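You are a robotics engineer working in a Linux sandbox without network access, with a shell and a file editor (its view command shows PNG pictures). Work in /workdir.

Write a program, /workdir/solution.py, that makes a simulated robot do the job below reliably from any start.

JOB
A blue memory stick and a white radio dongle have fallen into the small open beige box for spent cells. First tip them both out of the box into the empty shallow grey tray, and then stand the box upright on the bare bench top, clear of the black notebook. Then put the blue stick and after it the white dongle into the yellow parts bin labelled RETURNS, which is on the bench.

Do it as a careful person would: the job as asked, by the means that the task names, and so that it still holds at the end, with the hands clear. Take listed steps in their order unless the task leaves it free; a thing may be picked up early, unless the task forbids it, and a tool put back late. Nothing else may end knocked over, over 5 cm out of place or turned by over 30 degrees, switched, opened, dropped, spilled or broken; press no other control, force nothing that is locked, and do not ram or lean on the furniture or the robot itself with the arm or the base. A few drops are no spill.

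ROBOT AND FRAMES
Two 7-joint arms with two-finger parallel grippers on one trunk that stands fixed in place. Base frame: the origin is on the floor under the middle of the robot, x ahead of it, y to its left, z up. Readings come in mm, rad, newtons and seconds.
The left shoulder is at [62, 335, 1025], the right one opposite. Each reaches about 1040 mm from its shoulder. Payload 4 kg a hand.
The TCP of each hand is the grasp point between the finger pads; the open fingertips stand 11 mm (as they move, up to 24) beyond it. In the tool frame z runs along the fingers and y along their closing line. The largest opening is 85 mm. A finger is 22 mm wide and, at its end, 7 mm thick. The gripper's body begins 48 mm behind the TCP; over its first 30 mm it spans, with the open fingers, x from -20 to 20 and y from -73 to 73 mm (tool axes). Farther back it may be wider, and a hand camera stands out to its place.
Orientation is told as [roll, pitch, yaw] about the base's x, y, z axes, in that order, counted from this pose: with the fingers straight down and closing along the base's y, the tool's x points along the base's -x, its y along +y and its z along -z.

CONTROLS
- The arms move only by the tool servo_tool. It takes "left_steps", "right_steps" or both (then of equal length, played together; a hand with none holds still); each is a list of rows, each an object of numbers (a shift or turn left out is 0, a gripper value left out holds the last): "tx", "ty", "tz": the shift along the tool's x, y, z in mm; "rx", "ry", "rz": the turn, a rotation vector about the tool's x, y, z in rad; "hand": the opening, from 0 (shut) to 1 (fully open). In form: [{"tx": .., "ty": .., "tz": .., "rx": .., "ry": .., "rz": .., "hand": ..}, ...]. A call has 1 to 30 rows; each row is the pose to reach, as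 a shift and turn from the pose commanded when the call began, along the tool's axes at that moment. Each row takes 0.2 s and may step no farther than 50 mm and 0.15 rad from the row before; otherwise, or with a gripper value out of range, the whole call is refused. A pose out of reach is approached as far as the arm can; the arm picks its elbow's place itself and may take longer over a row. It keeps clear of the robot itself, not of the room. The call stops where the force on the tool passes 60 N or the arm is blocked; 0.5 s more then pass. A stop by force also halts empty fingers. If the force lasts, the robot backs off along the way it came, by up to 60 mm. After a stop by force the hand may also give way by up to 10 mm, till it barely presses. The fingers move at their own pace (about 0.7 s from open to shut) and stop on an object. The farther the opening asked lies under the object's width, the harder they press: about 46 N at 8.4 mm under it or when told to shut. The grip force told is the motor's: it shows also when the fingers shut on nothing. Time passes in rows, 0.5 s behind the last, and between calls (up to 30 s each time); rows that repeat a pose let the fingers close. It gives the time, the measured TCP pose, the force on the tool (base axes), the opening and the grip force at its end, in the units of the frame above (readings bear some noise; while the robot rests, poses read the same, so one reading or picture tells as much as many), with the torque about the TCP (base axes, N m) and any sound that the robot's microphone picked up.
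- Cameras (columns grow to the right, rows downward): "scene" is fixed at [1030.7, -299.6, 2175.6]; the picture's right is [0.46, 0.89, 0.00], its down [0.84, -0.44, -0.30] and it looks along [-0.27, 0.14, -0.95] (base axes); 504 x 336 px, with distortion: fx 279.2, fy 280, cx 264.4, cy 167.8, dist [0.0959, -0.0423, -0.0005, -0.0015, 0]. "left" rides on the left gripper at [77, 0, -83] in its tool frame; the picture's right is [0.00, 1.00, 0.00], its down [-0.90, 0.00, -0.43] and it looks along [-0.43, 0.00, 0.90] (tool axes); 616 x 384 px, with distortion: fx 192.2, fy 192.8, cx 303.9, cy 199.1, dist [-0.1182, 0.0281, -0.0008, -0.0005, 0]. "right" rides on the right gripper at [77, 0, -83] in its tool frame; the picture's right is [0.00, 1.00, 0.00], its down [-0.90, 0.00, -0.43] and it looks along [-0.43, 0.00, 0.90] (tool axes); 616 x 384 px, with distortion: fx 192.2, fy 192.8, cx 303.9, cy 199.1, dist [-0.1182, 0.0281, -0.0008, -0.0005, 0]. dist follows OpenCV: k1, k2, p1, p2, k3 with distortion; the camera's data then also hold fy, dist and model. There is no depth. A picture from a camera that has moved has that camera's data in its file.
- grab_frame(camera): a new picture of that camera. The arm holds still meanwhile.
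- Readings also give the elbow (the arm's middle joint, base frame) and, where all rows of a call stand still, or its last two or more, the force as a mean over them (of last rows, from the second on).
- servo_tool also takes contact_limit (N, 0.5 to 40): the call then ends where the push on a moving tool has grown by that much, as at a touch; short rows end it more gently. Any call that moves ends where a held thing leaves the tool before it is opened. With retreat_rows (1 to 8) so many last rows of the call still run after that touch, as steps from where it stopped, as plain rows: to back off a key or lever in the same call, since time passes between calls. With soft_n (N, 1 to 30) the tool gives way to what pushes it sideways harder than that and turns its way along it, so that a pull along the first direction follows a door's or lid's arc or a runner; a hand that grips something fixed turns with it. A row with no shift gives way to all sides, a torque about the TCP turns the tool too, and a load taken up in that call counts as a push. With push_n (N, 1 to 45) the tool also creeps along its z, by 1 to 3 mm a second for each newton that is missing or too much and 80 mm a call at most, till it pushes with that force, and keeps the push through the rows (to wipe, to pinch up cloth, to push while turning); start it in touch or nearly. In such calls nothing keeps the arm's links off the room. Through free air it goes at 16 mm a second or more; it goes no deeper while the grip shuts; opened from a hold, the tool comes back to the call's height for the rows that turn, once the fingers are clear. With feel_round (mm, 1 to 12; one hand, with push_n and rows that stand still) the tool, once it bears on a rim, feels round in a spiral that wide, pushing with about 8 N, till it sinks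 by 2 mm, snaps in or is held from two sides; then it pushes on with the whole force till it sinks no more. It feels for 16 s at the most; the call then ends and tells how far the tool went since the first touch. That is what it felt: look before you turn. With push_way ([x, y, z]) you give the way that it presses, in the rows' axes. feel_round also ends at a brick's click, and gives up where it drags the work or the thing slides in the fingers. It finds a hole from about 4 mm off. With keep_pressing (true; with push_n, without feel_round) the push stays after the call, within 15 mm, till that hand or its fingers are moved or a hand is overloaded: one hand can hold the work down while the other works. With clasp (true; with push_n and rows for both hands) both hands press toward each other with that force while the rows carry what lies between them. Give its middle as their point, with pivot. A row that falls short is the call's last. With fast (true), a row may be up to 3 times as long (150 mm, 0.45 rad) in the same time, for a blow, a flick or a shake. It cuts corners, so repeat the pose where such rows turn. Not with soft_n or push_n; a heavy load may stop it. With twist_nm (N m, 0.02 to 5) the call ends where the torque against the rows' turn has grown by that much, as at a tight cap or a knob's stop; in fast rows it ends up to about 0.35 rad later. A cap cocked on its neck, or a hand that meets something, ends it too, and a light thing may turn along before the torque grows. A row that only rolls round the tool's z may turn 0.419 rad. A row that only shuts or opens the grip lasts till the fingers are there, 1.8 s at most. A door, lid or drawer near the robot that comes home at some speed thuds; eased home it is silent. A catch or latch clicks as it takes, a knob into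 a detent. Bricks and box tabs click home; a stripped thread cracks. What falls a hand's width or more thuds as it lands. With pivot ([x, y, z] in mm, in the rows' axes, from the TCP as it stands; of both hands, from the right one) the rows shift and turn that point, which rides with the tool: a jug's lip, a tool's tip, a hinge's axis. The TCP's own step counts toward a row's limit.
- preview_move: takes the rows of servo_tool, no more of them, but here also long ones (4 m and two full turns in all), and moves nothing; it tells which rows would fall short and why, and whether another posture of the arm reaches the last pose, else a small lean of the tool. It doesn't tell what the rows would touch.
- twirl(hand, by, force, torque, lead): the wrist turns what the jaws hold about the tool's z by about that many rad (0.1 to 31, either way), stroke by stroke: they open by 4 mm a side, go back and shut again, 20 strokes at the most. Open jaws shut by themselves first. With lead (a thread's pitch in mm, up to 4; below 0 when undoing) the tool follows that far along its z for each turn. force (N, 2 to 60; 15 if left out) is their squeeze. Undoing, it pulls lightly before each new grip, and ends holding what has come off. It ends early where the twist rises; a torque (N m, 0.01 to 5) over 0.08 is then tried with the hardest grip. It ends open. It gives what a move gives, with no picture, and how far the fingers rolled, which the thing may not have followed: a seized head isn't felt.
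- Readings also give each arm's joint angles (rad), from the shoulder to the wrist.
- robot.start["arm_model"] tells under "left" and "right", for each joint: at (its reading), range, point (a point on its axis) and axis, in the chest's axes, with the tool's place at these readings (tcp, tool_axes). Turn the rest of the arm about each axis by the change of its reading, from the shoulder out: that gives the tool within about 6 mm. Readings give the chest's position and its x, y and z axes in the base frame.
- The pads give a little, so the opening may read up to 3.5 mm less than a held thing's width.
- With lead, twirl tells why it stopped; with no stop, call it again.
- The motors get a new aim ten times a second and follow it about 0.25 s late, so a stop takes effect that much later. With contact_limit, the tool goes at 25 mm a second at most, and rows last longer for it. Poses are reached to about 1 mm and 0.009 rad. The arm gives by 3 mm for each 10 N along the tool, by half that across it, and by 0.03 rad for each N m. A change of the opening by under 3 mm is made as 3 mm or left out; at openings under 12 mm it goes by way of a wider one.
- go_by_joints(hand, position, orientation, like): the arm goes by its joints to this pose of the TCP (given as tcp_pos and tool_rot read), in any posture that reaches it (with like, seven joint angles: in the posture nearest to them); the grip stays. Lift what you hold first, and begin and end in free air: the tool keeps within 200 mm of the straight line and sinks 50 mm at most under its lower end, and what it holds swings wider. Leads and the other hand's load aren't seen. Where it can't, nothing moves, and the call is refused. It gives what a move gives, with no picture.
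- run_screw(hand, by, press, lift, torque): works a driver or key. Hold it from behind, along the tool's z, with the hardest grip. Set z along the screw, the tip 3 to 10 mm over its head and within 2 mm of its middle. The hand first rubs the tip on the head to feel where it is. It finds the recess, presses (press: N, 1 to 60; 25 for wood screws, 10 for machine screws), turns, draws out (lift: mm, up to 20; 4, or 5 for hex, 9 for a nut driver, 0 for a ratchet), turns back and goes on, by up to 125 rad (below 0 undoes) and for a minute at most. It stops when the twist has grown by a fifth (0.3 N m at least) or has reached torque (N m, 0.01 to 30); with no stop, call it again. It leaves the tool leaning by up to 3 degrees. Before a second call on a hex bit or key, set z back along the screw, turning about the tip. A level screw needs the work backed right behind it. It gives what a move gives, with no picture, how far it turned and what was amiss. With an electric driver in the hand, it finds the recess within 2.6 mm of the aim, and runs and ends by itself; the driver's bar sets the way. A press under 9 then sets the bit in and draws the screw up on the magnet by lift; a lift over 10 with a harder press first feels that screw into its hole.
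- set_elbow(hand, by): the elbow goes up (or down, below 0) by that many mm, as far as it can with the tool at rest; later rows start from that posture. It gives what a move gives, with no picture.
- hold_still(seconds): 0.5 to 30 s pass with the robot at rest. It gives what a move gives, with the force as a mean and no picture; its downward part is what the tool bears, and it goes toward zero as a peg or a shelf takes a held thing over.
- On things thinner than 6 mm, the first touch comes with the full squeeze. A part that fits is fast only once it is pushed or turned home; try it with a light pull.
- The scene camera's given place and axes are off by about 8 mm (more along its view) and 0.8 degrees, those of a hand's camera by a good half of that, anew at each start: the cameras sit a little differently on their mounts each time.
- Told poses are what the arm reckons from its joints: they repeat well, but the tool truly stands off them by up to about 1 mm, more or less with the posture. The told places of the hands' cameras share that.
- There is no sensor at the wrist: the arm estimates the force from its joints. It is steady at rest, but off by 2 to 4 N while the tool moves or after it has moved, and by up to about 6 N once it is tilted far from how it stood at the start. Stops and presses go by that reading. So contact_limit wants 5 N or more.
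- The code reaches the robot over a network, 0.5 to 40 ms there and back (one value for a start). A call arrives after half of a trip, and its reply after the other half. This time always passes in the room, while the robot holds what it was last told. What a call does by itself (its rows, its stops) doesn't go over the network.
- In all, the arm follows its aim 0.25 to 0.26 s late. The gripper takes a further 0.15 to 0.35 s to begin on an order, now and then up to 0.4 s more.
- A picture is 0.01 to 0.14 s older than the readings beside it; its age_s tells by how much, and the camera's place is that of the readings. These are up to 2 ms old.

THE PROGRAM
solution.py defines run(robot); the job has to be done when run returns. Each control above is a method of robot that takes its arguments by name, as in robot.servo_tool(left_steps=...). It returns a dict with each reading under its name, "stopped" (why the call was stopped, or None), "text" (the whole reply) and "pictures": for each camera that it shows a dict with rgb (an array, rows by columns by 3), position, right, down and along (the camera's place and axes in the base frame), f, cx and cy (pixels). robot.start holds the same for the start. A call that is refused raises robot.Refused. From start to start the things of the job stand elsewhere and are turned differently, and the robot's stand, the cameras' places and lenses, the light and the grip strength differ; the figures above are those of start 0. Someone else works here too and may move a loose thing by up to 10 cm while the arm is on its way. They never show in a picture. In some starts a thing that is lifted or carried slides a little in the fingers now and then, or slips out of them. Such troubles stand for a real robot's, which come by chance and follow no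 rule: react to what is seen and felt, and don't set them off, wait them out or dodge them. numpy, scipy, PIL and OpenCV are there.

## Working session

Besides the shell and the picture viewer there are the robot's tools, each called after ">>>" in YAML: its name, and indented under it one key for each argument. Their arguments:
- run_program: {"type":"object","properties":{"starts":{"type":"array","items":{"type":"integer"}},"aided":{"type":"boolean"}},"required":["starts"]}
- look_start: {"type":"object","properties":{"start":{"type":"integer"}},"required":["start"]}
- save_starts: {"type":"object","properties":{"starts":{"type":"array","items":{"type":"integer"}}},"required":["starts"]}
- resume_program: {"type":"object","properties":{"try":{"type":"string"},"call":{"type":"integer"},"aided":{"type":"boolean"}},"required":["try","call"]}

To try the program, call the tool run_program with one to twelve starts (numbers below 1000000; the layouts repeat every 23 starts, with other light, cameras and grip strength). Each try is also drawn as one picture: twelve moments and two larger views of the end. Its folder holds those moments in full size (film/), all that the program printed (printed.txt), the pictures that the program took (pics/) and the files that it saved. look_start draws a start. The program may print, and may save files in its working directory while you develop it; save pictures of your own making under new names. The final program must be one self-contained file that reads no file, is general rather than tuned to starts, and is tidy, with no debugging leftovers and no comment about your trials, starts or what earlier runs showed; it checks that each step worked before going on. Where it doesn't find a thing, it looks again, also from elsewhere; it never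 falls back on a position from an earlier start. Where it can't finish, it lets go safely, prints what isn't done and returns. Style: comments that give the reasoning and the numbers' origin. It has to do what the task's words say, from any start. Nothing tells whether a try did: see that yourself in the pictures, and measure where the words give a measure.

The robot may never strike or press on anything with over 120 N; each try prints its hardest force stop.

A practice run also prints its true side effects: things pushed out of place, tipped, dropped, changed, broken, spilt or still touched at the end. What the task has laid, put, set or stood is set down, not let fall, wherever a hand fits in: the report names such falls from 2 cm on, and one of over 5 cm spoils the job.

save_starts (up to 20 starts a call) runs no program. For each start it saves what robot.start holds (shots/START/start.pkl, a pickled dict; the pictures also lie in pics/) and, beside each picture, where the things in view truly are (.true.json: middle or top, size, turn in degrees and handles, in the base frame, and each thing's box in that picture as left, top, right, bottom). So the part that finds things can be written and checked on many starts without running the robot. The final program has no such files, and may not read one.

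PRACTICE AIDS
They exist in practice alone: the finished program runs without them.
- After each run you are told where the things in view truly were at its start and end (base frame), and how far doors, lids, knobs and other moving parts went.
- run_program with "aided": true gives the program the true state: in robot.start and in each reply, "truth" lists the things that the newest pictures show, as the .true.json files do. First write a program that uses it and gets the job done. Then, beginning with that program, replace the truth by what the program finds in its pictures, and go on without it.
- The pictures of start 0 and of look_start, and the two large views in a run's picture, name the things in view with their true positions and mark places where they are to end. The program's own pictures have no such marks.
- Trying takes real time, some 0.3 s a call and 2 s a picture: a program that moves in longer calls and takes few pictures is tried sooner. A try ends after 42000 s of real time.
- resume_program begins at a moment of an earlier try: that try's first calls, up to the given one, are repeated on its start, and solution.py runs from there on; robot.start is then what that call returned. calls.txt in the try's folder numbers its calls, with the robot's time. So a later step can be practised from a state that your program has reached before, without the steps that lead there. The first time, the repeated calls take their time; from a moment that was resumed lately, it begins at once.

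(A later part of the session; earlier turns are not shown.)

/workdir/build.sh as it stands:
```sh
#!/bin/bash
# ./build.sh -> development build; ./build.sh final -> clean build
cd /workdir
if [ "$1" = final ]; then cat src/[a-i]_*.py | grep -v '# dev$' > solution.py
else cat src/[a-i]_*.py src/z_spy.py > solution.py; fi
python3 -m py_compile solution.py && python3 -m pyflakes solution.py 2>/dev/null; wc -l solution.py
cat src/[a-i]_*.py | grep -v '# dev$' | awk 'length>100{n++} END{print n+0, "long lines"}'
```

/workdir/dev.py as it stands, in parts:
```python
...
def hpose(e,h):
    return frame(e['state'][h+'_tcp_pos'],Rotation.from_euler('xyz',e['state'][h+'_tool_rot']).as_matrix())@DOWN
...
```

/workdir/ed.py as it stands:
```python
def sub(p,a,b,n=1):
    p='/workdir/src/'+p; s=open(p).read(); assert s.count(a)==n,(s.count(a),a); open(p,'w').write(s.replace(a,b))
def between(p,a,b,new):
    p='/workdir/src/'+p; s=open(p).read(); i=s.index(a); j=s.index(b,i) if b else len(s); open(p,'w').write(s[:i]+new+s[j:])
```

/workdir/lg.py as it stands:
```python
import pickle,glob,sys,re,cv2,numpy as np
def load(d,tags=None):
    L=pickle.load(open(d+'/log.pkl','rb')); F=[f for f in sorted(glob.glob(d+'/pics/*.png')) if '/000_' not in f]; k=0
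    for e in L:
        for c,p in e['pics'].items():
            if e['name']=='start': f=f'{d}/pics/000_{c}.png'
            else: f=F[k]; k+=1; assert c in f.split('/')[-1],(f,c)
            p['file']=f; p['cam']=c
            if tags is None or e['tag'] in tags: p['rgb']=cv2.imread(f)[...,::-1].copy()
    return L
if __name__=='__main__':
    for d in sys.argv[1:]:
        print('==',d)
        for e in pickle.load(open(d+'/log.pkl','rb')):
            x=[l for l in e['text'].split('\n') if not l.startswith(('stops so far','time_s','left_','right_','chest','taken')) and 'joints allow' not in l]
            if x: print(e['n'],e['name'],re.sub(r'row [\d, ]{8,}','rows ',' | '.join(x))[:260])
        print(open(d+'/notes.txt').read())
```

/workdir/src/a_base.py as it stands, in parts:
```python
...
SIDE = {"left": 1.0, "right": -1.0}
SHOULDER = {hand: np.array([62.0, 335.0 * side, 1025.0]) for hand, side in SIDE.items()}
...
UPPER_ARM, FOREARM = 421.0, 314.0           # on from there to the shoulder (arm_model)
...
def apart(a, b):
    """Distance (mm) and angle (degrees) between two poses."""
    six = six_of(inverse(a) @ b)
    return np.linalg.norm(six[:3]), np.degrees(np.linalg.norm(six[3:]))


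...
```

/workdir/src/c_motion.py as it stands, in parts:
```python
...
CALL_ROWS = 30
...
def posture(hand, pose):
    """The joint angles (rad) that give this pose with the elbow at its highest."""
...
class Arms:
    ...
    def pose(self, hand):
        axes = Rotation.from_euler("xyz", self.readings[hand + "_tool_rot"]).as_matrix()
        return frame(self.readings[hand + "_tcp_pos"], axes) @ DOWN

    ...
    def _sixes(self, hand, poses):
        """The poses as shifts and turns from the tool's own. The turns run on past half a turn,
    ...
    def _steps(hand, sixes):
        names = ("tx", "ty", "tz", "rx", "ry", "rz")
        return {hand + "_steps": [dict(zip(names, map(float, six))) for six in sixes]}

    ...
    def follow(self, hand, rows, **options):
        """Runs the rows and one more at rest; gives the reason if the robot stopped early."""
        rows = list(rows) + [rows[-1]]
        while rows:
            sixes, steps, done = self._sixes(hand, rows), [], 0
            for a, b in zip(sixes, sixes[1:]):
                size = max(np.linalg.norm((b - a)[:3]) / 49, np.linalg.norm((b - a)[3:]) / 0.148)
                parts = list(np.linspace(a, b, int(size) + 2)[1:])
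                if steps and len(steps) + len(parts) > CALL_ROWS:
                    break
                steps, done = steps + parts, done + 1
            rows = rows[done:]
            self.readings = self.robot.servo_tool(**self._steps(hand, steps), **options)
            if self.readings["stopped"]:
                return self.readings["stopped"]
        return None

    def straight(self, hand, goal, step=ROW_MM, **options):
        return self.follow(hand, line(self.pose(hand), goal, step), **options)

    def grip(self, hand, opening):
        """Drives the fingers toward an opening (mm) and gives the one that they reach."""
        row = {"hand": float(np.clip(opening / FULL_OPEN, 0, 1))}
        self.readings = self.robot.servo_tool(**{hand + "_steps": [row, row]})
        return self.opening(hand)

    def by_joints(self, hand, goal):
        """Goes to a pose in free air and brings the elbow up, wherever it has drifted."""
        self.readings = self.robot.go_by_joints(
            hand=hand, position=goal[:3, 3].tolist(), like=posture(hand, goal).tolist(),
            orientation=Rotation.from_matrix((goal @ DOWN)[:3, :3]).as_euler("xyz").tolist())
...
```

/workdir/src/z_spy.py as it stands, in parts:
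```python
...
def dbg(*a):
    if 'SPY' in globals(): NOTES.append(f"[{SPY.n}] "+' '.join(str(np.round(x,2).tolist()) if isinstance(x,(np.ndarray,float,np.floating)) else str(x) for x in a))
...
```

```bash
cd /workdir && sed -n '331,$p' src/i_job.py; cat src/z_spy.py | head -80
```

```text
        return False

    def close_on(self, name, grasp, opening, width):
        hand = self.picker
        self.slide(hand, shift(z=16) @ grasp)
        if self.slide(hand, grasp, 2.0, contact_limit=TOUCH):
            dbg("touch", self.pose(hand)[2, 3] - grasp[2, 3])  # dev
            if self.pose(hand)[2, 3] - grasp[2, 3] > 2:
                raise Setback(f"a finger came down on something beside the {name}")
            self.straight(hand, shift(z=2) @ self.pose(hand))
        grasp = self.pose(hand)
        # The fingers are told only a little less than the width: squeezed hard, so small a thing
        # would shoot away if it slipped.
        for aim in np.arange(width - 3.5, 0, -3.5):
            self.grip(hand, aim)
            dbg("closed", aim, self.opening(hand), self.readings[hand + "_grasp_force"])  # dev
            if self.squeezes(hand):
                break
        else:
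            self.grip(hand, opening)
            raise Setback(f"the fingers missed the {name}")
        self.loads[hand] = name, inverse(grasp) @ self.places[name]
        self.taken.add(name)
        self.slide(hand, shift(z=35) @ grasp, 10)

    def set_down(self, down):
        """Lowers the held item to the pose `down` until it touches, lets go and rises again."""
        hand, above = self.picker, self.pose(self.picker)
        name, held = self.loads[hand]
        bumped = self.slide(hand, shift(z=22) @ down, 10, contact_limit=BUMP)
        if bumped or not self.slide(hand, shift(z=-12) @ down, 1.5, contact_limit=TOUCH):
            self.slide(hand, above)
            raise Setback(f"the {name} has not come down where it should")
        dbg("down", self.pose(hand)[2, 3] - down[2, 3])  # dev
        self.places[name] = self.pose(hand) @ held
        del self.loads[hand]
        self.grip(hand, self.opening(hand) + 8)
        self.slide(hand, above, 15)

    def go_over(self, container, floor, blocks, rise, stances):
        """Goes over the place in the bin or the tray where the hand and its item have most room,
        and gives the hand's pose down there."""
        hand, poses = self.picker, []
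        points = np.vstack([self.bulk(hand), hand_points(self.opening(hand) + 8)])
        points = points[points[:, 2] > -135]
        for yaw, pitch in stances:
            height = floor - apply(tool((0, 0, 0), yaw, pitch), points)[:, 2].min()
            poses += [self.places[container] @ tool((x, y, height), yaw, pitch)
                      for x in np.linspace(-0.26, 0.26, 7) * SIZES[container][0]
                      for y in np.linspace(-0.2, 0.2, 13) * SIZES[container][1]]
        room = np.concatenate([clearances(some, points, blocks)
                               for some in np.split(np.array(poses), len(stances))])
        for k in np.argsort(-room)[:100]:
            down, above = poses[k], shift(z=rise) @ poses[k]
            if room[k] > 2 and leeway(hand, [above, down]) > 0.05 and self.go(hand, above, [down]):
                dbg("place", room[k], six_of(inverse(self.places[container]) @ down @ DOWN))  # dev
                return down
        raise Setback(f"the hand finds no way into the {container}")

    def go_over_bin(self):
        """The hand is wider than the bin and its camera stands far out, so it fits in only when
        it is turned askew and pitched a little."""
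        blocks = bin_walls(self.places["bin"])
        if self.holds(self.picker, "dongle"):
            blocks.append(solid(self.places["stick"], BODY["stick"] + [30, 10, 20]))
        stances = list(itertools.product((50, 65, 115, 130, 230, 245, 295, 310), (8, 14)))
        return self.go_over("bin", BIN_FLOOR, blocks, 140, stances)

    def lay_aside(self, other):
        """Lays the held item down in the tray, well away from the other one."""
        blocks = walls(self.places["tray"], TRAY, TRAY_WALL) + self.standing(["tray"])
        blocks.append(solid(self.places[other], BODY[other] + 10))
        stances = [(yaw, 0) for yaw in range(0, 360, 30)]
        self.set_down(self.go_over("tray", TRAY_FLOOR - RIM_GLOW, blocks, 40, stances))

    def draw_inward(self, name):
        """Draws an item out of a corner of the tray. One fingertip presses on its top. The other
        stands lower, outside the opposite wall, lest the tray be dragged along. Then they close."""
        hand, tray, item = self.picker, self.places["tray"], self.places[name]
        across = apply(inverse(tray), item[:3, 3])[1]
        top = apply(item, corners(BODY[name]))[:, 2].max()
        opening = abs(across) + TRAY[1] / 2 + 2
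        slant = np.degrees(np.arcsin((top - self.bench - 6) / opening))
        press = (level(*item[:2, 3], top, yaw_of(tray) + 180 * (across < 0))
                 @ turn("x", slant) @ shift(0, -opening / 2 - 1, tip_length(opening)) @ DOWN)
        self.grip(hand, opening)
        for press in (press, press @ turn("z", 180)):
            if (clearances([press], self.bulk(hand), self.standing(["tray"]))[0] > 2
                    and self.go(hand, shift(z=20) @ press, [press])):
                self.slide(hand, shift(z=-4) @ press, 1.5, contact_limit=TOUCH)
                dbg("press", self.pose(hand)[2, 3] - press[2, 3], self.readings[hand + "_force"])  # dev
                # As they close, the fingertips also grow longer, which gives them their hold.
                self.grip(hand, opening - 16)
                dbg("drawn", opening, self.opening(hand), self.readings[hand + "_force"])  # dev
                self.straight(hand, shift(z=35) @ self.pose(hand), 5)
                return

    def search(self, name):
        """Looks for an item: in the tray, and, if it has slipped, round the place where it did.
        Gives the other items that lie with it."""
        self.grip(self.picker, FULL_OPEN)
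        last = self.places.get(name, self.places["tray"])[:2, 3]
        ring = [last + 130 * np.array(way) for way in ((0, -1), (-1, 0), (0, 1), (1, 0))]
        looks = [lambda: self.items_in_tray(self.picker), self.items_in_bin]
        looks += [lambda place=place: self.items_on_bench(place) for place in (last, *ring)]
        for look in looks:
            found = look()
            if name in found:
                self.places.update(found)
                return found.keys() - {name}
        raise Trouble(f"I can't find the {name}")

    def covered(self, name, other):
        """Whether the other item lies on this one."""
        under = apply(self.places[name], skin(BODY[name], gap=3)) + [0, 0, 3]
        higher = underside(other, self.places[other])[1] > underside(name, self.places[name])[1] + 3
        return higher and gaps(under, [solid(self.places[other], BODY[other])]).min() < 0

    def take_item(self, name):
        """Picks the item up, and first makes room round it if need be. Tells whether it is in
        the hand: it is not if it lies in the bin already."""
        for _ in range(4):
            others = self.search(name)
            if self.lies_in(name, "bin"):
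                return False
            if not any(self.covered(name, other) for other in others) and self.pinch(name, others):
                return True
            # Within a body's length, the other item may be what bars the fingers.
            near = [other for other in others
                    if apart(self.places[name], self.places[other])[0] < 45]
            if near and self.pinch(near[0], [name]):
                self.lay_aside(name)
            elif self.lies_in(name, "tray"):
                self.draw_inward(name)
        raise Trouble(f"the fingers have no room at the {name}")

    def put_in_bin(self, name):
        hand = self.picker
        if self.loads and not self.holds(hand, name):
            self.lay_aside(name)
        self.locate("bin", hand)
        if not self.loads and not self.take_item(name):
            return
        down = self.go_over_bin()
        SPY.tag = "overbin"  # dev
        if self.bin_seems_moved([self.look(hand)]):
            raise Setback("the bin is no longer where it was")
        self.set_down(down)
        self.grip(hand, FULL_OPEN)
        if name not in self.items_in_bin():
            raise Setback(f"the {name} does not show in the bin")

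    def persist(self, step, *arguments):
        """Tries a step up to six times. After a setback the empty hands go back to their rest."""
        for _ in range(6):
            try:
                return step(*arguments)
            except (Setback, self.robot.Refused) as setback:
                print(f"Setback: {setback}.")
                dbg("SETBACK", setback)  # dev
                for hand in SIDE:
                    if hand in self.loads:
                        self.unwind(hand)
                    else:
                        self.rest(hand)
        raise Trouble("six tries at it have failed")

    def let_go(self):
        """Lowers whatever is held until it touches, opens, and takes the hands away. The box is
        stood upright on the bench if that can still be done."""
        if self.holds(self.porter, "box"):
            with contextlib.suppress(Trouble, self.robot.Refused):
                self.stand_box()
        for hand in list(self.loads):
            lowest = apply(self.pose(hand), self.bulk(hand))[:, 2].min()
            down = shift(z=self.bench - lowest - 5) @ self.pose(hand)
            self.straight(hand, down, 4, contact_limit=TOUCH)
            self.grip(hand, self.opening(hand) + 15)
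            del self.loads[hand]
        for hand in SIDE:
            self.rest(hand)


def run(robot):
    job = Job(robot)
    steps = [("look over the bench", job.survey),
             ("tip stick and dongle into the tray", job.tip_out),
             ("stand the box on the bare bench", job.stand_box),
             ("put the stick into the bin", job.put_in_bin, "stick"),
             ("put the dongle into the bin", job.put_in_bin, "dongle")]
    try:
        while steps:
            job.persist(*steps[0][1:])
            steps.pop(0)
        print("The job is done.")
    except (Trouble, robot.Refused) as trouble:
        print(f"Stopped: {trouble}. Not done: " + "; ".join(step[0] for step in steps) + ".")
        SPY.tag = "end"  # dev
        for camera in ("scene", "left", "right"): robot.grab_frame(camera=camera)  # dev
    try:
        job.let_go()
    except (Trouble, robot.Refused) as trouble:
        print(f"The hands could not be taken back to their rest: {trouble}.")


# ======================= development only =======================
import pickle as _pk, time as _time, traceback as _tb
class Spy:
    def __init__(s,r):
        s.r=r; s.start=r.start; s.Refused=r.Refused; s.log=[]; s.T={}; s.state={}; s.tag=''; s.n=0; s.note(r.start,'start',{})
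    def note(s,rep,name,k):
        s.seen={t['name']:t for t in rep.get('truth',[])}; s.T.update(s.seen)
        if 'time_s' in rep: s.state={a:b for a,b in rep.items() if a not in('pictures','truth','text','arm_model')}
        if name!='preview_move':
            s.log.append(dict(n=getattr(s,'n',0),name=name,tag=s.tag,state=s.state,seen=s.seen,truth=dict(s.T),stopped=rep.get('stopped'),text=rep.get('text'),opts={a:b for a,b in k.items() if 'steps' not in a},
              pics={c:{a:b for a,b in p.items() if a!='rgb'} for c,p in rep['pictures'].items()}))
        elif 'fall short' in rep['text']: s.log.append(dict(n=s.n,name=name,tag=s.tag,text=rep['text'],pics={}))
    def __getattr__(s,name):
        f=getattr(s.r,name)
        def g(**k):
            s.n+=1; rep=f(**k); s.note(rep,name,k); return rep
        return g
_run=run
def run(robot):
    global SPY
    SPY=Spy(robot); t0=_time.process_time()
    try: _run(SPY)
    finally:
        _pk.dump(SPY.log,open('log.pkl','wb')); open('notes.txt','w').write('\n'.join(NOTES)+f'\ncpu {_time.process_time()-t0:.0f}\n')
NOTES=[]
def dbg(*a):
    if 'SPY' in globals(): NOTES.append(f"[{SPY.n}] "+' '.join(str(np.round(x,2).tolist()) if isinstance(x,(np.ndarray,float,np.floating)) else str(x) for x in a))
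NAMES={'box':'spent cell box','tray':'flashed board tray','bin':'parts bin','stick':'memory stick','dongle':'radio dongle','notebook':'notebook'}
def check(n,p):
    t=SPY.T.get(NAMES[n])
    if p is None: dbg('SEE',n,'none',*([t['centre']] if t else []))
    elif t is None: dbg('see',n,p[:3,3])
    elif n in BODY: dbg('see',n,p[:3,3]-t['centre'],'slope/roll',Rotation.from_matrix(p[:3,:3]).as_euler('ZYX',degrees=True)[1:].round(),t['foot_top_z'])
    else: dbg('see',n,p[:3,3]-[*t['centre'][:2],t['foot_top_z'][0]],wrap(yaw_of(p)-t['yaw']-(90 if n in('bin','notebook') else 0),360 if n=='bin' else 180))
def check_held(p,score,a):
    t=SPY.T.get(NAMES['box'])
    dbg('held',score,a[0],*([apply(p,[0,0,30])-t['centre'],np.degrees(np.arccos(p[2,2]))-t['tilt']] if t else []))
```

```bash
cd /workdir && cat runs/021_start77/printed.txt; python3 - <<'E'
import pickle, numpy as np
np.set_printoptions(precision=2,suppress=True,linewidth=200)
L=pickle.load(open('runs/021_start77/log.pkl','rb'))
for e in L:
    if e['n']>=38 and e['name']!='grab_frame':
        s=e.get('state')
        if s is None: print(e['n'],e['name'],e['text'][:200]); continue
        print(e['n'],e['name'][:8],e['tag'],np.array(s['left_tcp_pos']),np.array(s['left_tool_rot']),np.array(s['left_joint angles']),np.array(s['left_elbow']))
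E
```

```text
Setback: the left arm was stopped: stopped in row 16 (left hand): the arm was blocked (upper arm on something outside); the commanded pose is now the measured one.
Stopped: it found no way there; nothing moved. Not done: tip stick and dongle into the tray; stand the box on the bare bench; put the stick into the bin; put the dongle into the bin.
39 servo_to box [ 423.2  198.9 1020.9] [-0.01 -0.87 -0.01] [ 0.53 -0.1  -0.22  2.45  1.45  0.52  1.17] [  25.8  355.8 1443. ]
41 servo_to boxpre [465.4 199.5 961.9] [-0.01 -0.88 -0.  ] [ 0.47  0.17 -0.19  2.5   2.06  0.59  0.56] [ 125.1  302.8 1439.9]
42 servo_to boxpre [465.2 199.4 962.2] [ 0.01 -0.88 -0.01] [ 0.48  0.17 -0.19  2.5   2.05  0.59  0.58] [ 125.   301.9 1440.1]
43 servo_to boxpre [465.7 199.5 992.2] [-0.01 -0.87 -0.01] [ 0.48  0.06 -0.16  2.44  1.82  0.48  0.86] [  84.9  323.  1444.8]
46 servo_to tray [ 500.5 -134.7 1022. ] [ 0.   -0.   -0.02] [ 0.7   0.93 -0.45  0.53  0.36  1.73  2.23] [ 319.1  117.9 1280.1]
48 servo_to tray [ 505.   -68.3 1021.9] [ 0.    0.   -0.01] [ 0.55  0.78 -0.48  0.83  0.34  1.59  2.25] [ 315.   181.1 1325. ]
52 servo_to held [ 472.7 -142.2 1033. ] [0.68 0.29 2.7 ] [ 0.38  0.57 -0.29  1.41 -0.62  0.9   0.27] [ 271.   252.9 1380. ]
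54 servo_to held [ 468.2 -137.2  998.8] [0.79 0.52 2.74] [ 0.13  0.61 -0.58  1.72 -0.93  0.51  0.84] [ 295.   305.9 1372.8]
56 servo_to held [ 455.3 -122.7 1001. ] [1.   0.8  2.87] [-0.33  1.22 -1.5   2.   -1.06 -0.27  1.59] [ 428.1  469.  1176. ]
58 servo_to held [ 440.1 -104.9 1000.9] [ 1.36  1.08 -3.12] [-0.39  1.69 -1.66  2.18 -0.46 -0.48  1.61] [442.  500.  980.2]
59 servo_to held [ 441.  -104.3 1151.1] [ 1.36  1.08 -3.12] [-0.43  1.26 -1.81  2.07 -0.81 -0.35  1.51] [ 415.8  509.  1160.1]
66 servo_to held [ 457.4 -123.1  988.8] [ 0.01 -0.88 -1.58] [-0.23  1.12 -1.52  1.72 -2.16 -0.59  0.2 ] [ 423.1  427.2 1214.1]
68 servo_to held [447.3 415.7 987.2] [-0.   -0.88 -1.57] [-1.27  1.5  -1.96  1.53 -2.46 -1.61  1.09] [ 170.1  735.1 1060. ]
70 servo_to held [448.4 415.8 948.3] [ 0.   -0.88 -1.57] [-1.28  1.56 -1.92  1.57 -2.41 -1.58  1.13] [ 166.   737.3 1034.2]
71 servo_to held [448.5 415.8 948.3] [-0.01 -0.88 -1.56] [-1.28  1.56 -1.91  1.56 -2.41 -1.58  1.12] [ 166.9  737.1 1035. ]
72 servo_to held [ 449.4  457.6 1008.7] [-0.01 -0.88 -1.56] [-1.28  1.46 -1.97  1.38 -2.49 -1.73  1.17] [ 166.2  734.  1075.9]
73 servo_to held [ 448.7  456.9 1151. ] [-0.01 -0.88 -1.57] [-1.2   1.22 -2.05  1.1  -2.65 -1.91  1.1 ] [ 189.  702. 1174.]
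74 go_by_jo held [ 420.2  619.5 1160.3] [-0.   0.   1.4] [-0.71  0.37 -0.04  1.03  0.01  1.74  2.41] [ 172.   432.9 1416.9]
76 servo_to box [ 491.5  443.7 1067.1] [0.01 0.   1.4 ] [-0.36  0.34 -0.15  1.38  0.05  1.43  1.96] [ 189.   383.9 1421.9]
78 servo_to box [ 422.5  456.7 1067.3] [-0.01 -0.    1.4 ] [-0.45  0.18 -0.14  1.59  0.02  1.37  2.06] [ 125.2  368.1 1438.9]
80 servo_to box [ 422.6  456.7 1151. ] [-0.01 -0.    1.4 ] [-0.45  0.17 -0.13  1.34  0.02  1.63  2.06] [ 121.   365.  1440.1]
81 go_by_jo box [ 419.6  620.7 1159.7] [-0.   0.   1.4] [-0.7   0.37 -0.03  1.04  0.01  1.73  2.42] [ 171.9  431.9 1416.9]
```

```bash
cd /workdir && ls runs/021_start77 runs/021_start77/film; cat runs/021_start77/calls.txt | sed -n '50,90p' | cut -c1-200
```

```text
runs/021_start77:
calls.txt
film
film.png
log.pkl
notes.txt
pics
printed.txt
solution.py

runs/021_start77/film:
00_0s.png
01_15s.png
02_22s.png
03_42s.png
04_62s.png
05_84s.png
06_93s.png
07_106s.png
08_122s.png
09_135s.png
10_145s.png
11_171s.png
50 108.3 s grab_frame
51 109.3 s preview_move
52 115.6 s servo_tool
53 115.7 s grab_frame
54 117.9 s servo_tool
55 117.9 s grab_frame
56 121.8 s servo_tool
57 121.8 s grab_frame
58 125.9 s servo_tool
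59 127.7 s servo_tool
60 127.7 s grab_frame
61 127.8 s grab_frame
62 127.8 s grab_frame
63 127.8 s grab_frame
64 129.5 s preview_move
65 135.4 s servo_tool
66 135.5 s preview_move
67 139.6 s servo_tool
68 139.6 s grab_frame
69 145.1 s servo_tool
70 146.5 s servo_tool
71 148.6 s servo_tool
72 150.3 s servo_tool
73 163.5 s go_by_joints
74 163.6 s preview_move
75 165.7 s servo_tool
76 165.8 s grab_frame
77 166.9 s servo_tool
78 166.9 s grab_frame
79 169.0 s servo_tool
80 170.9 s go_by_joints
```

```bash
cd /workdir && cat dev.py | head -60; python3 - <<'E'
import pickle, numpy as np, glob
np.set_printoptions(precision=2,suppress=True,linewidth=200)
for d in sorted(glob.glob('runs/019_*')+glob.glob('runs/02[01]_*')):
    try: L=pickle.load(open(d+'/log.pkl','rb'))
    except Exception as e: print(d,'no log'); continue
    out=[]
    for h in('left','right'):
        E=[(e['state'][h+'_elbow'][2],e['state'][h+'_joint angles'][2],e['state'][h+'_joint angles'][5],e['n'],e['tag']) for e in L if e.get('state')]
        lo=min(E); j=max(E,key=lambda x:abs(x[1])); w=min(E,key=lambda x:x[2])
        out.append(f"{h[0]}: low {lo[0]:.0f}@{lo[3]}{lo[4][:5]} j3 {j[1]:.2f}@{j[3]}{j[4][:5]} j6 {w[2]:.2f}@{w[3]}")
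    print(d[5:],' | '.join(out))
E
```

```text
import glob,lg,mont,numpy as np,cv2,time,pickle,os
exec(''.join(open(f).read() for f in sorted(glob.glob('/workdir/src/[a-i]_*.py'))))
NAMES={'box':'spent cell box','tray':'flashed board tray','bin':'parts bin','stick':'memory stick','dongle':'radio dongle','notebook':'notebook'}
def true(e,n):
    t=e['truth'][NAMES[n]]
    if n in BODY: return level(*t['centre'],t['yaw']+90)
    return level(*t['centre'][:2],t['foot_top_z'][0],t['yaw']+(90 if n in('bin','notebook') else 0))
def hpose(e,h):
    return frame(e['state'][h+'_tcp_pos'],Rotation.from_euler('xyz',e['state'][h+'_tool_rot']).as_matrix())@DOWN
def mkview(e,h,mount):
    v=View(e['pics'][h],hpose(e,h)@mount); v.hide_hand(hpose(e,h),float(np.clip(e['state'][h+'_grip_width'],0,85))); return v
def told(e,h):
    p=e['pics'][h]; return inverse(hpose(e,h))@frame(p['position'],Rotation.from_matrix(np.array([p[k] for k in ("right","down","along")]).T).as_matrix())
RUNS=sorted(d for d in glob.glob('runs/010_*') if not d.endswith('24'))+['runs/009_start13','runs/009_start18']
np.set_printoptions(precision=2,suppress=True,linewidth=200)

NOTES=[]
def dbg(*a): NOTES.append(' '.join(str(np.round(x,2).tolist()) if isinstance(x,(np.ndarray,float,np.floating)) else str(x) for x in a))
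class _S: tag=''; n=0
SPY=_S()
def check(*a): pass
def check_held(*a): pass
class Mock:
    Refused=KeyError
    def __init__(s,st): s.start=st
def mock(e):
    j=Job(Mock(dict(e['state']))); j.bench=910
    j.places={n:true(e,n) for n in SIZES}; return j
def survey_views(d,L=None):
    L=L or lg.load(d,tags=['survey']); j=Job(Mock(L[0]['state'])); sh={h:[(e['pics'][h],hpose(e,h),85.) for e in L if e['tag']=='survey' and h in e['pics']] for h in SIDE}
    for h in SIDE: j.mount_camera(h,sh[h])
    return j,[j.view(h,*s) for h in SIDE for s in sh[h]]
import json
def layout(s):
    S=pickle.load(open(f'shots/{s}/start.pkl','rb')); T={}
    for f in glob.glob(f'shots/{s}/**/*.true.json',recursive=True):
        x=json.load(open(f)); x=x if isinstance(x,list) else x['things']
        T.update({t['name']:t for t in x})
    return dict(state={k:v for k,v in S.items() if k!='pictures'},truth=T)
019_start49 l: low 1393@87box j3 -0.47@4surve j6 1.39@32 | r: low 1245@82held j3 -1.31@100items j6 0.61@77
019_start52 l: low 1169@58held j3 -1.23@58held j6 0.44@58 | r: low 1328@153items j3 -0.73@114items j6 1.06@141
019_start54 l: low 1277@58held j3 -0.72@56held j6 0.49@54 | r: low 1377@26surve j3 -0.50@17surve j6 0.82@179
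019_start56 l: low 1205@60held j3 -0.97@60held j6 0.31@39 | r: low 1246@104items j3 -0.56@100items j6 1.00@155
019_start57 l: low 1242@58held j3 1.09@0 j6 0.51@43 | r: low 1274@105items j3 0.54@158inbin j6 0.77@119
019_start58 l: low 1152@60held j3 -1.08@60held j6 0.36@43 | r: low 1251@143items j3 0.72@154overb j6 1.12@119
019_start59 l: low 1197@59held j3 0.87@63held j6 0.59@43 | r: low 1345@154overb j3 -1.26@159inbin j6 1.09@141
019_start60 l: low 1271@46tray j3 -0.64@48tray j6 0.28@39 | r: low 1268@101items j3 0.57@156overb j6 0.94@118
019_start61 l: low 1184@59held j3 0.94@63held j6 0.43@43 | r: low 1325@102items j3 0.70@151items j6 0.87@119
019_start62 l: low 1237@58held j3 -0.83@60held j6 0.59@43 | r: low 1273@103items j3 -0.62@99items j6 0.70@118
020_start63 l: low 1279@46tray j3 0.64@56held j6 0.50@43 | r: low 1377@26surve j3 0.67@149items j6 0.88@155
020_start64 l: low 1055@58held j3 -1.41@60held j6 0.24@58 | r: low 1333@141items j3 -0.51@17surve j6 0.77@154
020_start65 l: low 1126@58held j3 -1.21@60held j6 0.50@43 | r: low 1258@162items j3 1.48@158items j6 0.77@177
020_start66 l: low 1231@58held j3 -0.71@60held j6 0.49@43 | r: low 1339@139items j3 -0.67@143items j6 0.91@157
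020_start67 l: low 1132@58held j3 -1.23@60held j6 0.29@39 | r: low 1245@104items j3 -0.56@121overb j6 0.69@154
020_start68 l: low 1254@59held j3 0.67@61held j6 0.44@43 | r: low 1299@104items j3 -0.69@114items j6 0.71@121
020_start69 l: low 1145@58held j3 -1.24@58held j6 0.37@43 | r: low 1256@101items j3 -0.52@17surve j6 0.94@119
020_start70 l: low 1270@58held j3 0.80@60held j6 0.29@39 | r: low 1249@136items j3 -0.53@120overb j6 0.79@153
020_start71 l: low 1273@48tray j3 -0.55@53tray j6 0.50@43 | r: low 1377@26surve j3 -0.50@17surve j6 1.40@23
020_start72 l: low 1398@13surve j3 -0.48@4surve j6 1.38@32 | r: low 1227@135inbin j3 -1.81@145end j6 0.63@77
020_start73 l: low 1199@58held j3 -0.86@60held j6 0.31@39 | r: low 1246@104items j3 -0.52@17surve j6 1.13@120
020_start74 l: low 1101@58held j3 -1.39@58held j6 0.16@58 | r: low 1282@102items j3 -0.53@17surve j6 0.69@165
021_start71 l: low 1000@63held j3 -1.61@63held j6 -0.23@63 | r: low 1283@185items j3 0.70@193items j6 1.23@131
021_start72 l: low 1397@13surve j3 -0.48@4surve j6 1.38@10 | r: low 1251@81held j3 0.59@54held j6 0.73@76
021_start75 l: low 1139@58held j3 -1.28@60held j6 0.37@58 | r: low 1320@137items j3 -0.52@17surve j6 1.06@120
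021_start76 l: low 1076@58held j3 -1.32@60held j6 0.29@39 | r: low 1307@181items j3 0.50@146overb j6 1.19@129
021_start77 l: low 980@58held j3 -2.05@73held j6 -1.91@73 | r: low 1376@26surve j3 -0.51@17surve j6 1.40@23
021_start78 l: low 1229@58held j3 -0.72@60held j6 0.58@43 | r: low 1377@26surve j3 -0.52@110items j6 0.99@119
021_start79 l: low 1219@58held j3 -0.91@60held j6 0.32@39 | r: low 1244@102items j3 -0.57@100items j6 0.76@154
021_start80 l: low 1228@60held j3 -0.86@60held j6 0.51@43 | r: low 1288@163items j3 -0.62@173items j6 0.88@141
021_start81 l: low 1143@58held j3 -1.13@60held j6 0.36@43 | r: low 1278@101items j3 -0.51@17surve j6 1.06@118
021_start82 l: low 1195@59held j3 0.87@63held j6 0.59@43 | r: low 1365@102items j3 -0.50@17surve j6 0.74@119
021_start83 l: low 1272@46tray j3 0.60@62held j6 0.27@39 | r: low 1250@136items j3 0.68@151items j6 1.19@155
021_start84 l: low 1173@59held j3 1.00@61held j6 0.44@43 | r: low 1326@102items j3 -0.51@17surve j6 0.79@119
```

```bash
cd /workdir && python3 - <<'E'
import dev,pickle,glob,numpy as np
from dev import *
for d in ['runs/021_start77','runs/021_start71','runs/020_start74','runs/021_start84','runs/019_start49']:
    L=pickle.load(open(d+'/log.pkl','rb')); print(d)
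    for h in SIDE:
        o=[]
        for e in L:
            if e.get('state') and e['name']!='grab_frame':
                p=posture(h,hpose(e,h)); sag=SHOULDER[h][2]+UPPER_ARM*np.cos(p[1])-e['state'][h+'_elbow'][2]
                if sag>20 and (not o or abs(o[-1][2]-sag)>1): o.append((e['n'],e['tag'][:4],round(sag),round(p[4],2),round(p[5],2)))
        print(' ',h,' '.join(f"{a}{b}:{c}({d_},{e_})" for a,b,c,d_,e_ in o))
E
```

```text
runs/021_start77
  left 56held:207(-1.89,0.92) 58held:359(-2.16,1.36) 59held:261(-2.0,1.11) 66held:175(-1.23,0.8) 68held:308(-0.63,1.6) 70held:318(-0.64,1.52) 71held:317(-0.64,1.52) 72held:283(-0.61,1.72) 73held:211(-0.68,2.04)
  right 
runs/021_start71
  left 61held:94(-1.72,0.91) 63held:323(-2.05,1.31) 65held:312(-2.04,1.28) 67held:243(-1.96,1.12)
  right 
runs/020_start74
  left 54held:21(-0.89,0.98) 56held:71(-1.43,0.95) 58held:213(-1.82,1.25) 60held:205(-1.81,1.22) 62held:148(-1.7,1.12)
  right 
runs/021_start84
  left 55held:33(1.07,1.11) 57held:56(1.23,1.37) 59held:79(1.38,1.62) 61held:82(1.4,1.62) 63held:72(1.35,1.56) 65held:20(0.88,1.05)
  right 
runs/019_start49
  left 
  right 100item:93(-0.0,1.23) 102item:85(0.0,1.26) 104item:77(-0.0,1.38) 106item:93(-0.0,1.35) 110item:25(-0.0,1.22) 113item:26(-0.0,1.11) 114item:24(0.0,1.23)
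```

```bash
cd /workdir && python3 - <<'E'
from ed import *
sub('src/c_motion.py','''        """Runs the rows and one more at rest; gives the reason if the robot stopped early."""
        rows = list(rows) + [rows[-1]]
        while rows:
            sixes, steps, done = self._sixes(hand, rows), [], 0
            for a, b in zip(sixes, sixes[1:]):
                size = max(np.linalg.norm((b - a)[:3]) / 49, np.linalg.norm((b - a)[3:]) / 0.148)
                parts = list(np.linspace(a, b, int(size) + 2)[1:])
                if steps and len(steps) + len(parts) > CALL_ROWS:
                    break
                steps, done = steps + parts, done + 1
            rows = rows[done:]
            self.readings = self.robot.servo_tool(**self._steps(hand, steps), **options)
            if self.readings["stopped"]:
                return self.readings["stopped"]
        return None
''','''        """Runs the rows and one more at rest; gives the reason if the robot stopped early.
        Rather than twist its forearm, the arm swings its elbow out and down toward the bench. So
        a call ends after 0.3 rad of that twist, and the elbow is raised before the next one."""
        rows = list(rows) + [rows[-1]]
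        while rows:
            self.raise_elbow(hand)
            sixes, steps, done = self._sixes(hand, rows), [], 0
            twists = np.unwrap([posture(hand, pose)[4] for pose in (self.pose(hand), *rows)])
            for a, b, twist in zip(sixes, sixes[1:], twists - twists[0]):
                size = max(np.linalg.norm((b - a)[:3]) / 49, np.linalg.norm((b - a)[3:]) / 0.148)
                parts = list(np.linspace(a, b, int(size) + 2)[1:])
                if steps and (len(steps) + len(parts) > CALL_ROWS or abs(twist) > 0.3):
                    break
                steps, done = steps + parts, done + 1
            rows = rows[done:]
            self.readings = self.robot.servo_tool(**self._steps(hand, steps), **options)
            if self.readings["stopped"]:
                return self.readings["stopped"]
        return None

    def raise_elbow(self, hand):
        highest = SHOULDER[hand][2] + UPPER_ARM * np.cos(posture(hand, self.pose(hand))[1])
        sag = highest - self.readings[hand + "_elbow"][2]
        if sag > 25:
            dbg("sag", sag, self.readings[hand + "_joint angles"]); before = self.pose(hand)  # dev
            with contextlib.suppress(self.robot.Refused):
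                self.readings = self.robot.set_elbow(hand=hand, by=float(sag))
            dbg("raised", highest - self.readings[hand + "_elbow"][2], *apart(before, self.pose(hand)), self.readings["text"][:120])  # dev
''')
E
./build.sh && cat sm.sh
```

```text
1766 solution.py
0 long lines
#!/bin/bash
# short summary of a batch: sm.sh 015
for d in /workdir/runs/$1_start*; do echo "== ${d##*_} $(grep -c . $d/calls.txt) $(tail -1 $d/notes.txt)"; python3 /workdir/lg.py $d | grep -E -e "${2:-SETB|slip|landed|pour |servo_tool|go_by|touch|pinch}" | grep -v 'as was asked' | cut -c1-170; doneTraceback (most recent call last):
  File "<stdin>", line 2, in <module>
  File "/workdir/ed.py", line 2, in sub
    p='/workdir/src/'+p; s=open(p).read(); assert s.count(a)==n,(s.count(a),a); open(p,'w').write(s.replace(a,b))
                           ~~~~^^^
FileNotFoundError: [Errno 2] No such file or directory: '/workdir/src/src/c_motion.py'
```

>>> run_program:
  starts: [77,71]
  aided: true

```text
start 77: the program ran to its end; ended at 170 s after 81 calls; force stops 0; side effects: none; picture: runs/022_start77/film.png
truly, at the start (base frame, mm): spent cell box middle [480.0, 200.0, 953.0], turned 0.0 degrees; flashed board tray middle [425.0, -103.0, 917.0], turned -49.0 degrees; bench top top [630.0, -90.0, 910.0], turned -90.0 degrees; parts bin middle [441.0, -365.0, 972.0], turned 143.0 degrees; radio dongle middle [476.0, 200.0, 939.0], turned -90.0 degrees; notebook middle [490.0, 210.0, 916.0], turned -90.0 degrees; case lid middle [645.0, -150.0, 945.0], turned -90.0 degrees; field case middle [645.0, -150.0, 927.0], turned -90.0 degrees; pen middle [630.0, 30.0, 915.0], turned -78.0 degrees
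truly, at the end (base frame, mm): spent cell box middle [448.0, 396.0, 940.0], turned -90.0 degrees; flashed board tray middle [425.0, -103.0, 917.0], turned -49.0 degrees; bench top top [630.0, -90.0, 910.0], turned -90.0 degrees; memory stick middle [418.0, -83.0, 924.0], turned -1.0 degrees; parts bin middle [441.0, -365.0, 972.0], turned 143.0 degrees; radio dongle middle [411.0, -105.0, 918.0], turned 40.0 degrees; microfibre cloth middle [563.0, 658.0, 921.0], its own corners [[453.0, 751.0, 922.0], [468.0, 554.0, 921.0], [666.0, 568.0, 921.0], [651.0, 765.0, 921.0]], 100% lying open; soldering iron middle [670.0, -571.0, 949.0], turned -90.0 degrees; iron rest middle [670.0, -588.0, 937.0], turned -90.0 degrees; mug middle [750.0, 590.0, 967.0], turned 110.0 degrees; radio board middle [682.0, 442.0, 918.0], turned -88.0 degrees; iron cord middle [732.0, -506.0, 917.0]; blank board tray middle [710.0, 405.0, 917.0], turned -90.0 degrees; radio board middle [682.0, 368.0, 918.0], turned -93.0 degrees; radio board middle [739.0, 442.0, 918.0], turned -89.0 degrees
truly, parts that move: flash button slides from 0 (shut) to 2 (open) mm: -0 at the start, -0 to -0 on the way, -0 at the end
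Setback: the left arm was stopped: stopped in row 16 (left hand): the arm was blocked (upper arm on something outside); the commanded pose is now the measured one.
Stopped: it found no way there; nothing moved. Not done: tip stick and dongle into the tray; stand the box on the bare bench; put the stick into the bin; put the dongle into the bin.

start 71: the program ran to its end; ended at 375 s after 196 calls; force stops 0; side effects: none; picture: runs/022_start71/film.png
truly, at the start (base frame, mm): spent cell box middle [530.0, 150.0, 953.0], turned 0.0 degrees; flashed board tray middle [560.0, -24.0, 917.0], turned 140.0 degrees; bench top top [680.0, -140.0, 910.0], turned -90.0 degrees; parts bin middle [553.0, -261.0, 972.0], turned 3.0 degrees; radio dongle middle [526.0, 150.0, 939.0], turned -90.0 degrees; notebook middle [540.0, 160.0, 916.0], turned -90.0 degrees
truly, at the end (base frame, mm): spent cell box middle [506.0, 343.0, 940.0], turned 90.0 degrees; flashed board tray middle [543.0, -46.0, 917.0], turned 135.0 degrees; bench top top [680.0, -140.0, 910.0], turned -90.0 degrees; memory stick middle [532.0, -218.0, 918.0], turned -127.0 degrees; parts bin middle [553.0, -261.0, 972.0], turned 3.0 degrees; radio dongle middle [574.0, -278.0, 918.0], turned -47.0 degrees; microfibre cloth middle [613.0, 608.0, 921.0], its own corners [[503.0, 701.0, 922.0], [518.0, 504.0, 921.0], [716.0, 518.0, 921.0], [701.0, 715.0, 921.0]], 100% lying open; soldering iron middle [720.0, -621.0, 949.0], turned -90.0 degrees; iron rest middle [720.0, -638.0, 937.0], turned -90.0 degrees; iron cord middle [782.0, -556.0, 917.0]; mug middle [800.0, 540.0, 967.0], turned 110.0 degrees
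truly, parts that move: laptop enter key slides from 0 (shut) to 2 (open) mm: -0 at the start, -0 to -0 on the way, -0 at the end; laptop backspace key slides from 0 (shut) to 2 (open) mm: -0 at the start, -0 to -0 on the way, -0 at the end; laptop delete key slides from 0 (shut) to 2 (open) mm: -0 at the start, -0 to -0 on the way, -0 at the end; flash button slides from 0 (shut) to 2 (open) mm: -0 at the start, -0 to -0 on the way, -0 at the end; analyser switch turns from -12 (shut) to 12 (open) degrees: -12 at the start, -12 to -12 on the way, -12 at the end; sweep button slides from 0 (shut) to 2 (open) mm: -0 at the start, -0 to -0 on the way, -0 at the end; start button slides from 0 (shut) to 2 (open) mm: -0 at the start, -0 to -0 on the way, -0 at the end; top bench drawer slides from 0 (shut) to 380 (open) mm: 0 at the start, 0 to 0 on the way, 0 at the end
Setback: the fingers missed the dongle.
The job is done.
```

```bash
cd /workdir && python3 - <<'E'
from ed import *
sub('c_motion.py','''        """Runs the rows and one more at rest; gives the reason if the robot stopped early."""
        rows = list(rows) + [rows[-1]]
        while rows:
            sixes, steps, done = self._sixes(hand, rows), [], 0
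            for a, b in zip(sixes, sixes[1:]):
                size = max(np.linalg.norm((b - a)[:3]) / 49, np.linalg.norm((b - a)[3:]) / 0.148)
                parts = list(np.linspace(a, b, int(size) + 2)[1:])
                if steps and len(steps) + len(parts) > CALL_ROWS:
                    break
                steps, done = steps + parts, done + 1
            rows = rows[done:]
            self.readings = self.robot.servo_tool(**self._steps(hand, steps), **options)
            if self.readings["stopped"]:
                return self.readings["stopped"]
        return None
''','''        """Runs the rows and one more at rest; gives the reason if the robot stopped early.
        Rather than twist its forearm, the arm swings its elbow out and down toward the bench. So
        a call ends after 0.3 rad of that twist, and the elbow is raised before the next one."""
        rows = list(rows) + [rows[-1]]
        while rows:
            self.raise_elbow(hand)
            sixes, steps, done = self._sixes(hand, rows), [], 0
            twists = np.unwrap([posture(hand, pose)[4] for pose in (self.pose(hand), *rows)])
            for a, b, twist in zip(sixes, sixes[1:], twists - twists[0]):
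                size = max(np.linalg.norm((b - a)[:3]) / 49, np.linalg.norm((b - a)[3:]) / 0.148)
                parts = list(np.linspace(a, b, int(size) + 2)[1:])
                if steps and (len(steps) + len(parts) > CALL_ROWS or abs(twist) > 0.3):
                    break
                steps, done = steps + parts, done + 1
            rows = rows[done:]
            self.readings = self.robot.servo_tool(**self._steps(hand, steps), **options)
            if self.readings["stopped"]:
                return self.readings["stopped"]
        return None

    def raise_elbow(self, hand):
        highest = SHOULDER[hand][2] + UPPER_ARM * np.cos(posture(hand, self.pose(hand))[1])
        sag = highest - self.readings[hand + "_elbow"][2]
        if sag > 25:
            dbg("sag", sag, self.readings[hand + "_joint angles"]); before = self.pose(hand)  # dev
            with contextlib.suppress(self.robot.Refused):
                self.readings = self.robot.set_elbow(hand=hand, by=float(sag))
            dbg("raised", highest - self.readings[hand + "_elbow"][2], *apart(before, self.pose(hand)), self.readings["text"][:120])  # dev
''')
E
./build.sh && grep -c raise_elbow solution.py; python3 lg.py runs/022_start71 | tail -45 | cut -c1-200; cat /tmp/tm.py
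```

```text
1779 solution.py
0 long lines
2
[106] dongle strength 0.29
[106] see stick [-1.47, -0.5, -0.79] slope/roll [-0.0, -0.0] [923.0, 931.0]
[106] see dongle [3.85, 0.75, 13.71] slope/roll [-40.0, -29.0] [914.0, 923.0]
[109] pinch dongle 0 9.55 5.62 42.82 29.82
[112] closed 26.32 26.0 0.1
[113] closed 22.82 23.2 0.1
[114] closed 19.32 19.2 0.1
[115] closed 15.82 15.9 0.0
[116] closed 12.32 12.0 0.0
[117] closed 8.82 8.4 0.1
[118] closed 5.32 4.8 0.0
[119] closed 1.82 4.4 2.1
[120] SETBACK the fingers missed the dongle
[127] see bin [-0.13, -0.7, -0.54] 0.06
[137] see tray [-0.62, 0.48, 0.63] 0.31
[137] stick strength 0.56
[137] dongle strength 0.47
[137] see stick [-1.6, -0.47, -0.73] slope/roll [-0.0, 0.0] [923.0, 931.0]
[137] see dongle [-0.73, 0.43, -0.3] slope/roll [0.0, -0.0] [914.0, 923.0]
[140] pinch stick 0 10.04 3.04 31.0 18.0
[143] closed 14.5 18.0 20.4
[146] place 11.45 [40.73, 15.0, 38.69, 0.28, 0.13, -2.26]
[147] binfit 15192.0 1.05 0.18
[149] down -1.95
[157] stick strength 0.47
[157] dongle strength 0.16
[157] see stick [-0.37, -0.12, -1.57] slope/roll [-0.0, -0.0] [914.0, 922.0]
[157] SEE dongle none [543.0, -36.0, 918.0]
[162] see bin [-0.13, -0.62, -0.37] 0.12
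[173] see tray [-0.46, 0.98, 1.43] 0.21
[173] stick strength 0.0
[173] dongle strength 0.76
[173] SEE stick none [532.0, -218.0, 918.0]
[173] see dongle [-0.17, 0.78, 0.36] slope/roll [-0.0, -0.0] [914.0, 923.0]
[177] pinch dongle 0 12.95 6.5 32.03 19.03
[180] closed 15.53 18.8 16.3
[183] place 9.96 [-20.37, -15.0, 36.35, -0.28, 0.13, 2.26]
[184] binfit 25760.0 0.69 0.16
[186] down -0.48
[194] stick strength 0.37
[194] dongle strength 0.62
[194] see stick [0.86, 0.16, 4.81] slope/roll [8.0, -25.0] [914.0, 922.0]
[194] see dongle [-2.71, -1.39, -0.74] slope/roll [0.0, -0.0] [914.0, 923.0]
cpu 66

import pickle,glob,sys,numpy as np
for d in sorted(glob.glob(f'/workdir/runs/{sys.argv[1]}_*')):
    L=pickle.load(open(d+'/log.pkl','rb')); last={}
    for e in L:
        for n in ('flashed board tray','parts bin','notebook'):
            t=e.get('seen',{}).get(n)
            if t:
                c=np.array(t['centre'])
                if n in last and np.abs(c-last[n]).max()>1.5: print(d[-2:],e['n'],e['tag'],n,c-last[n])
                last[n]=c
```

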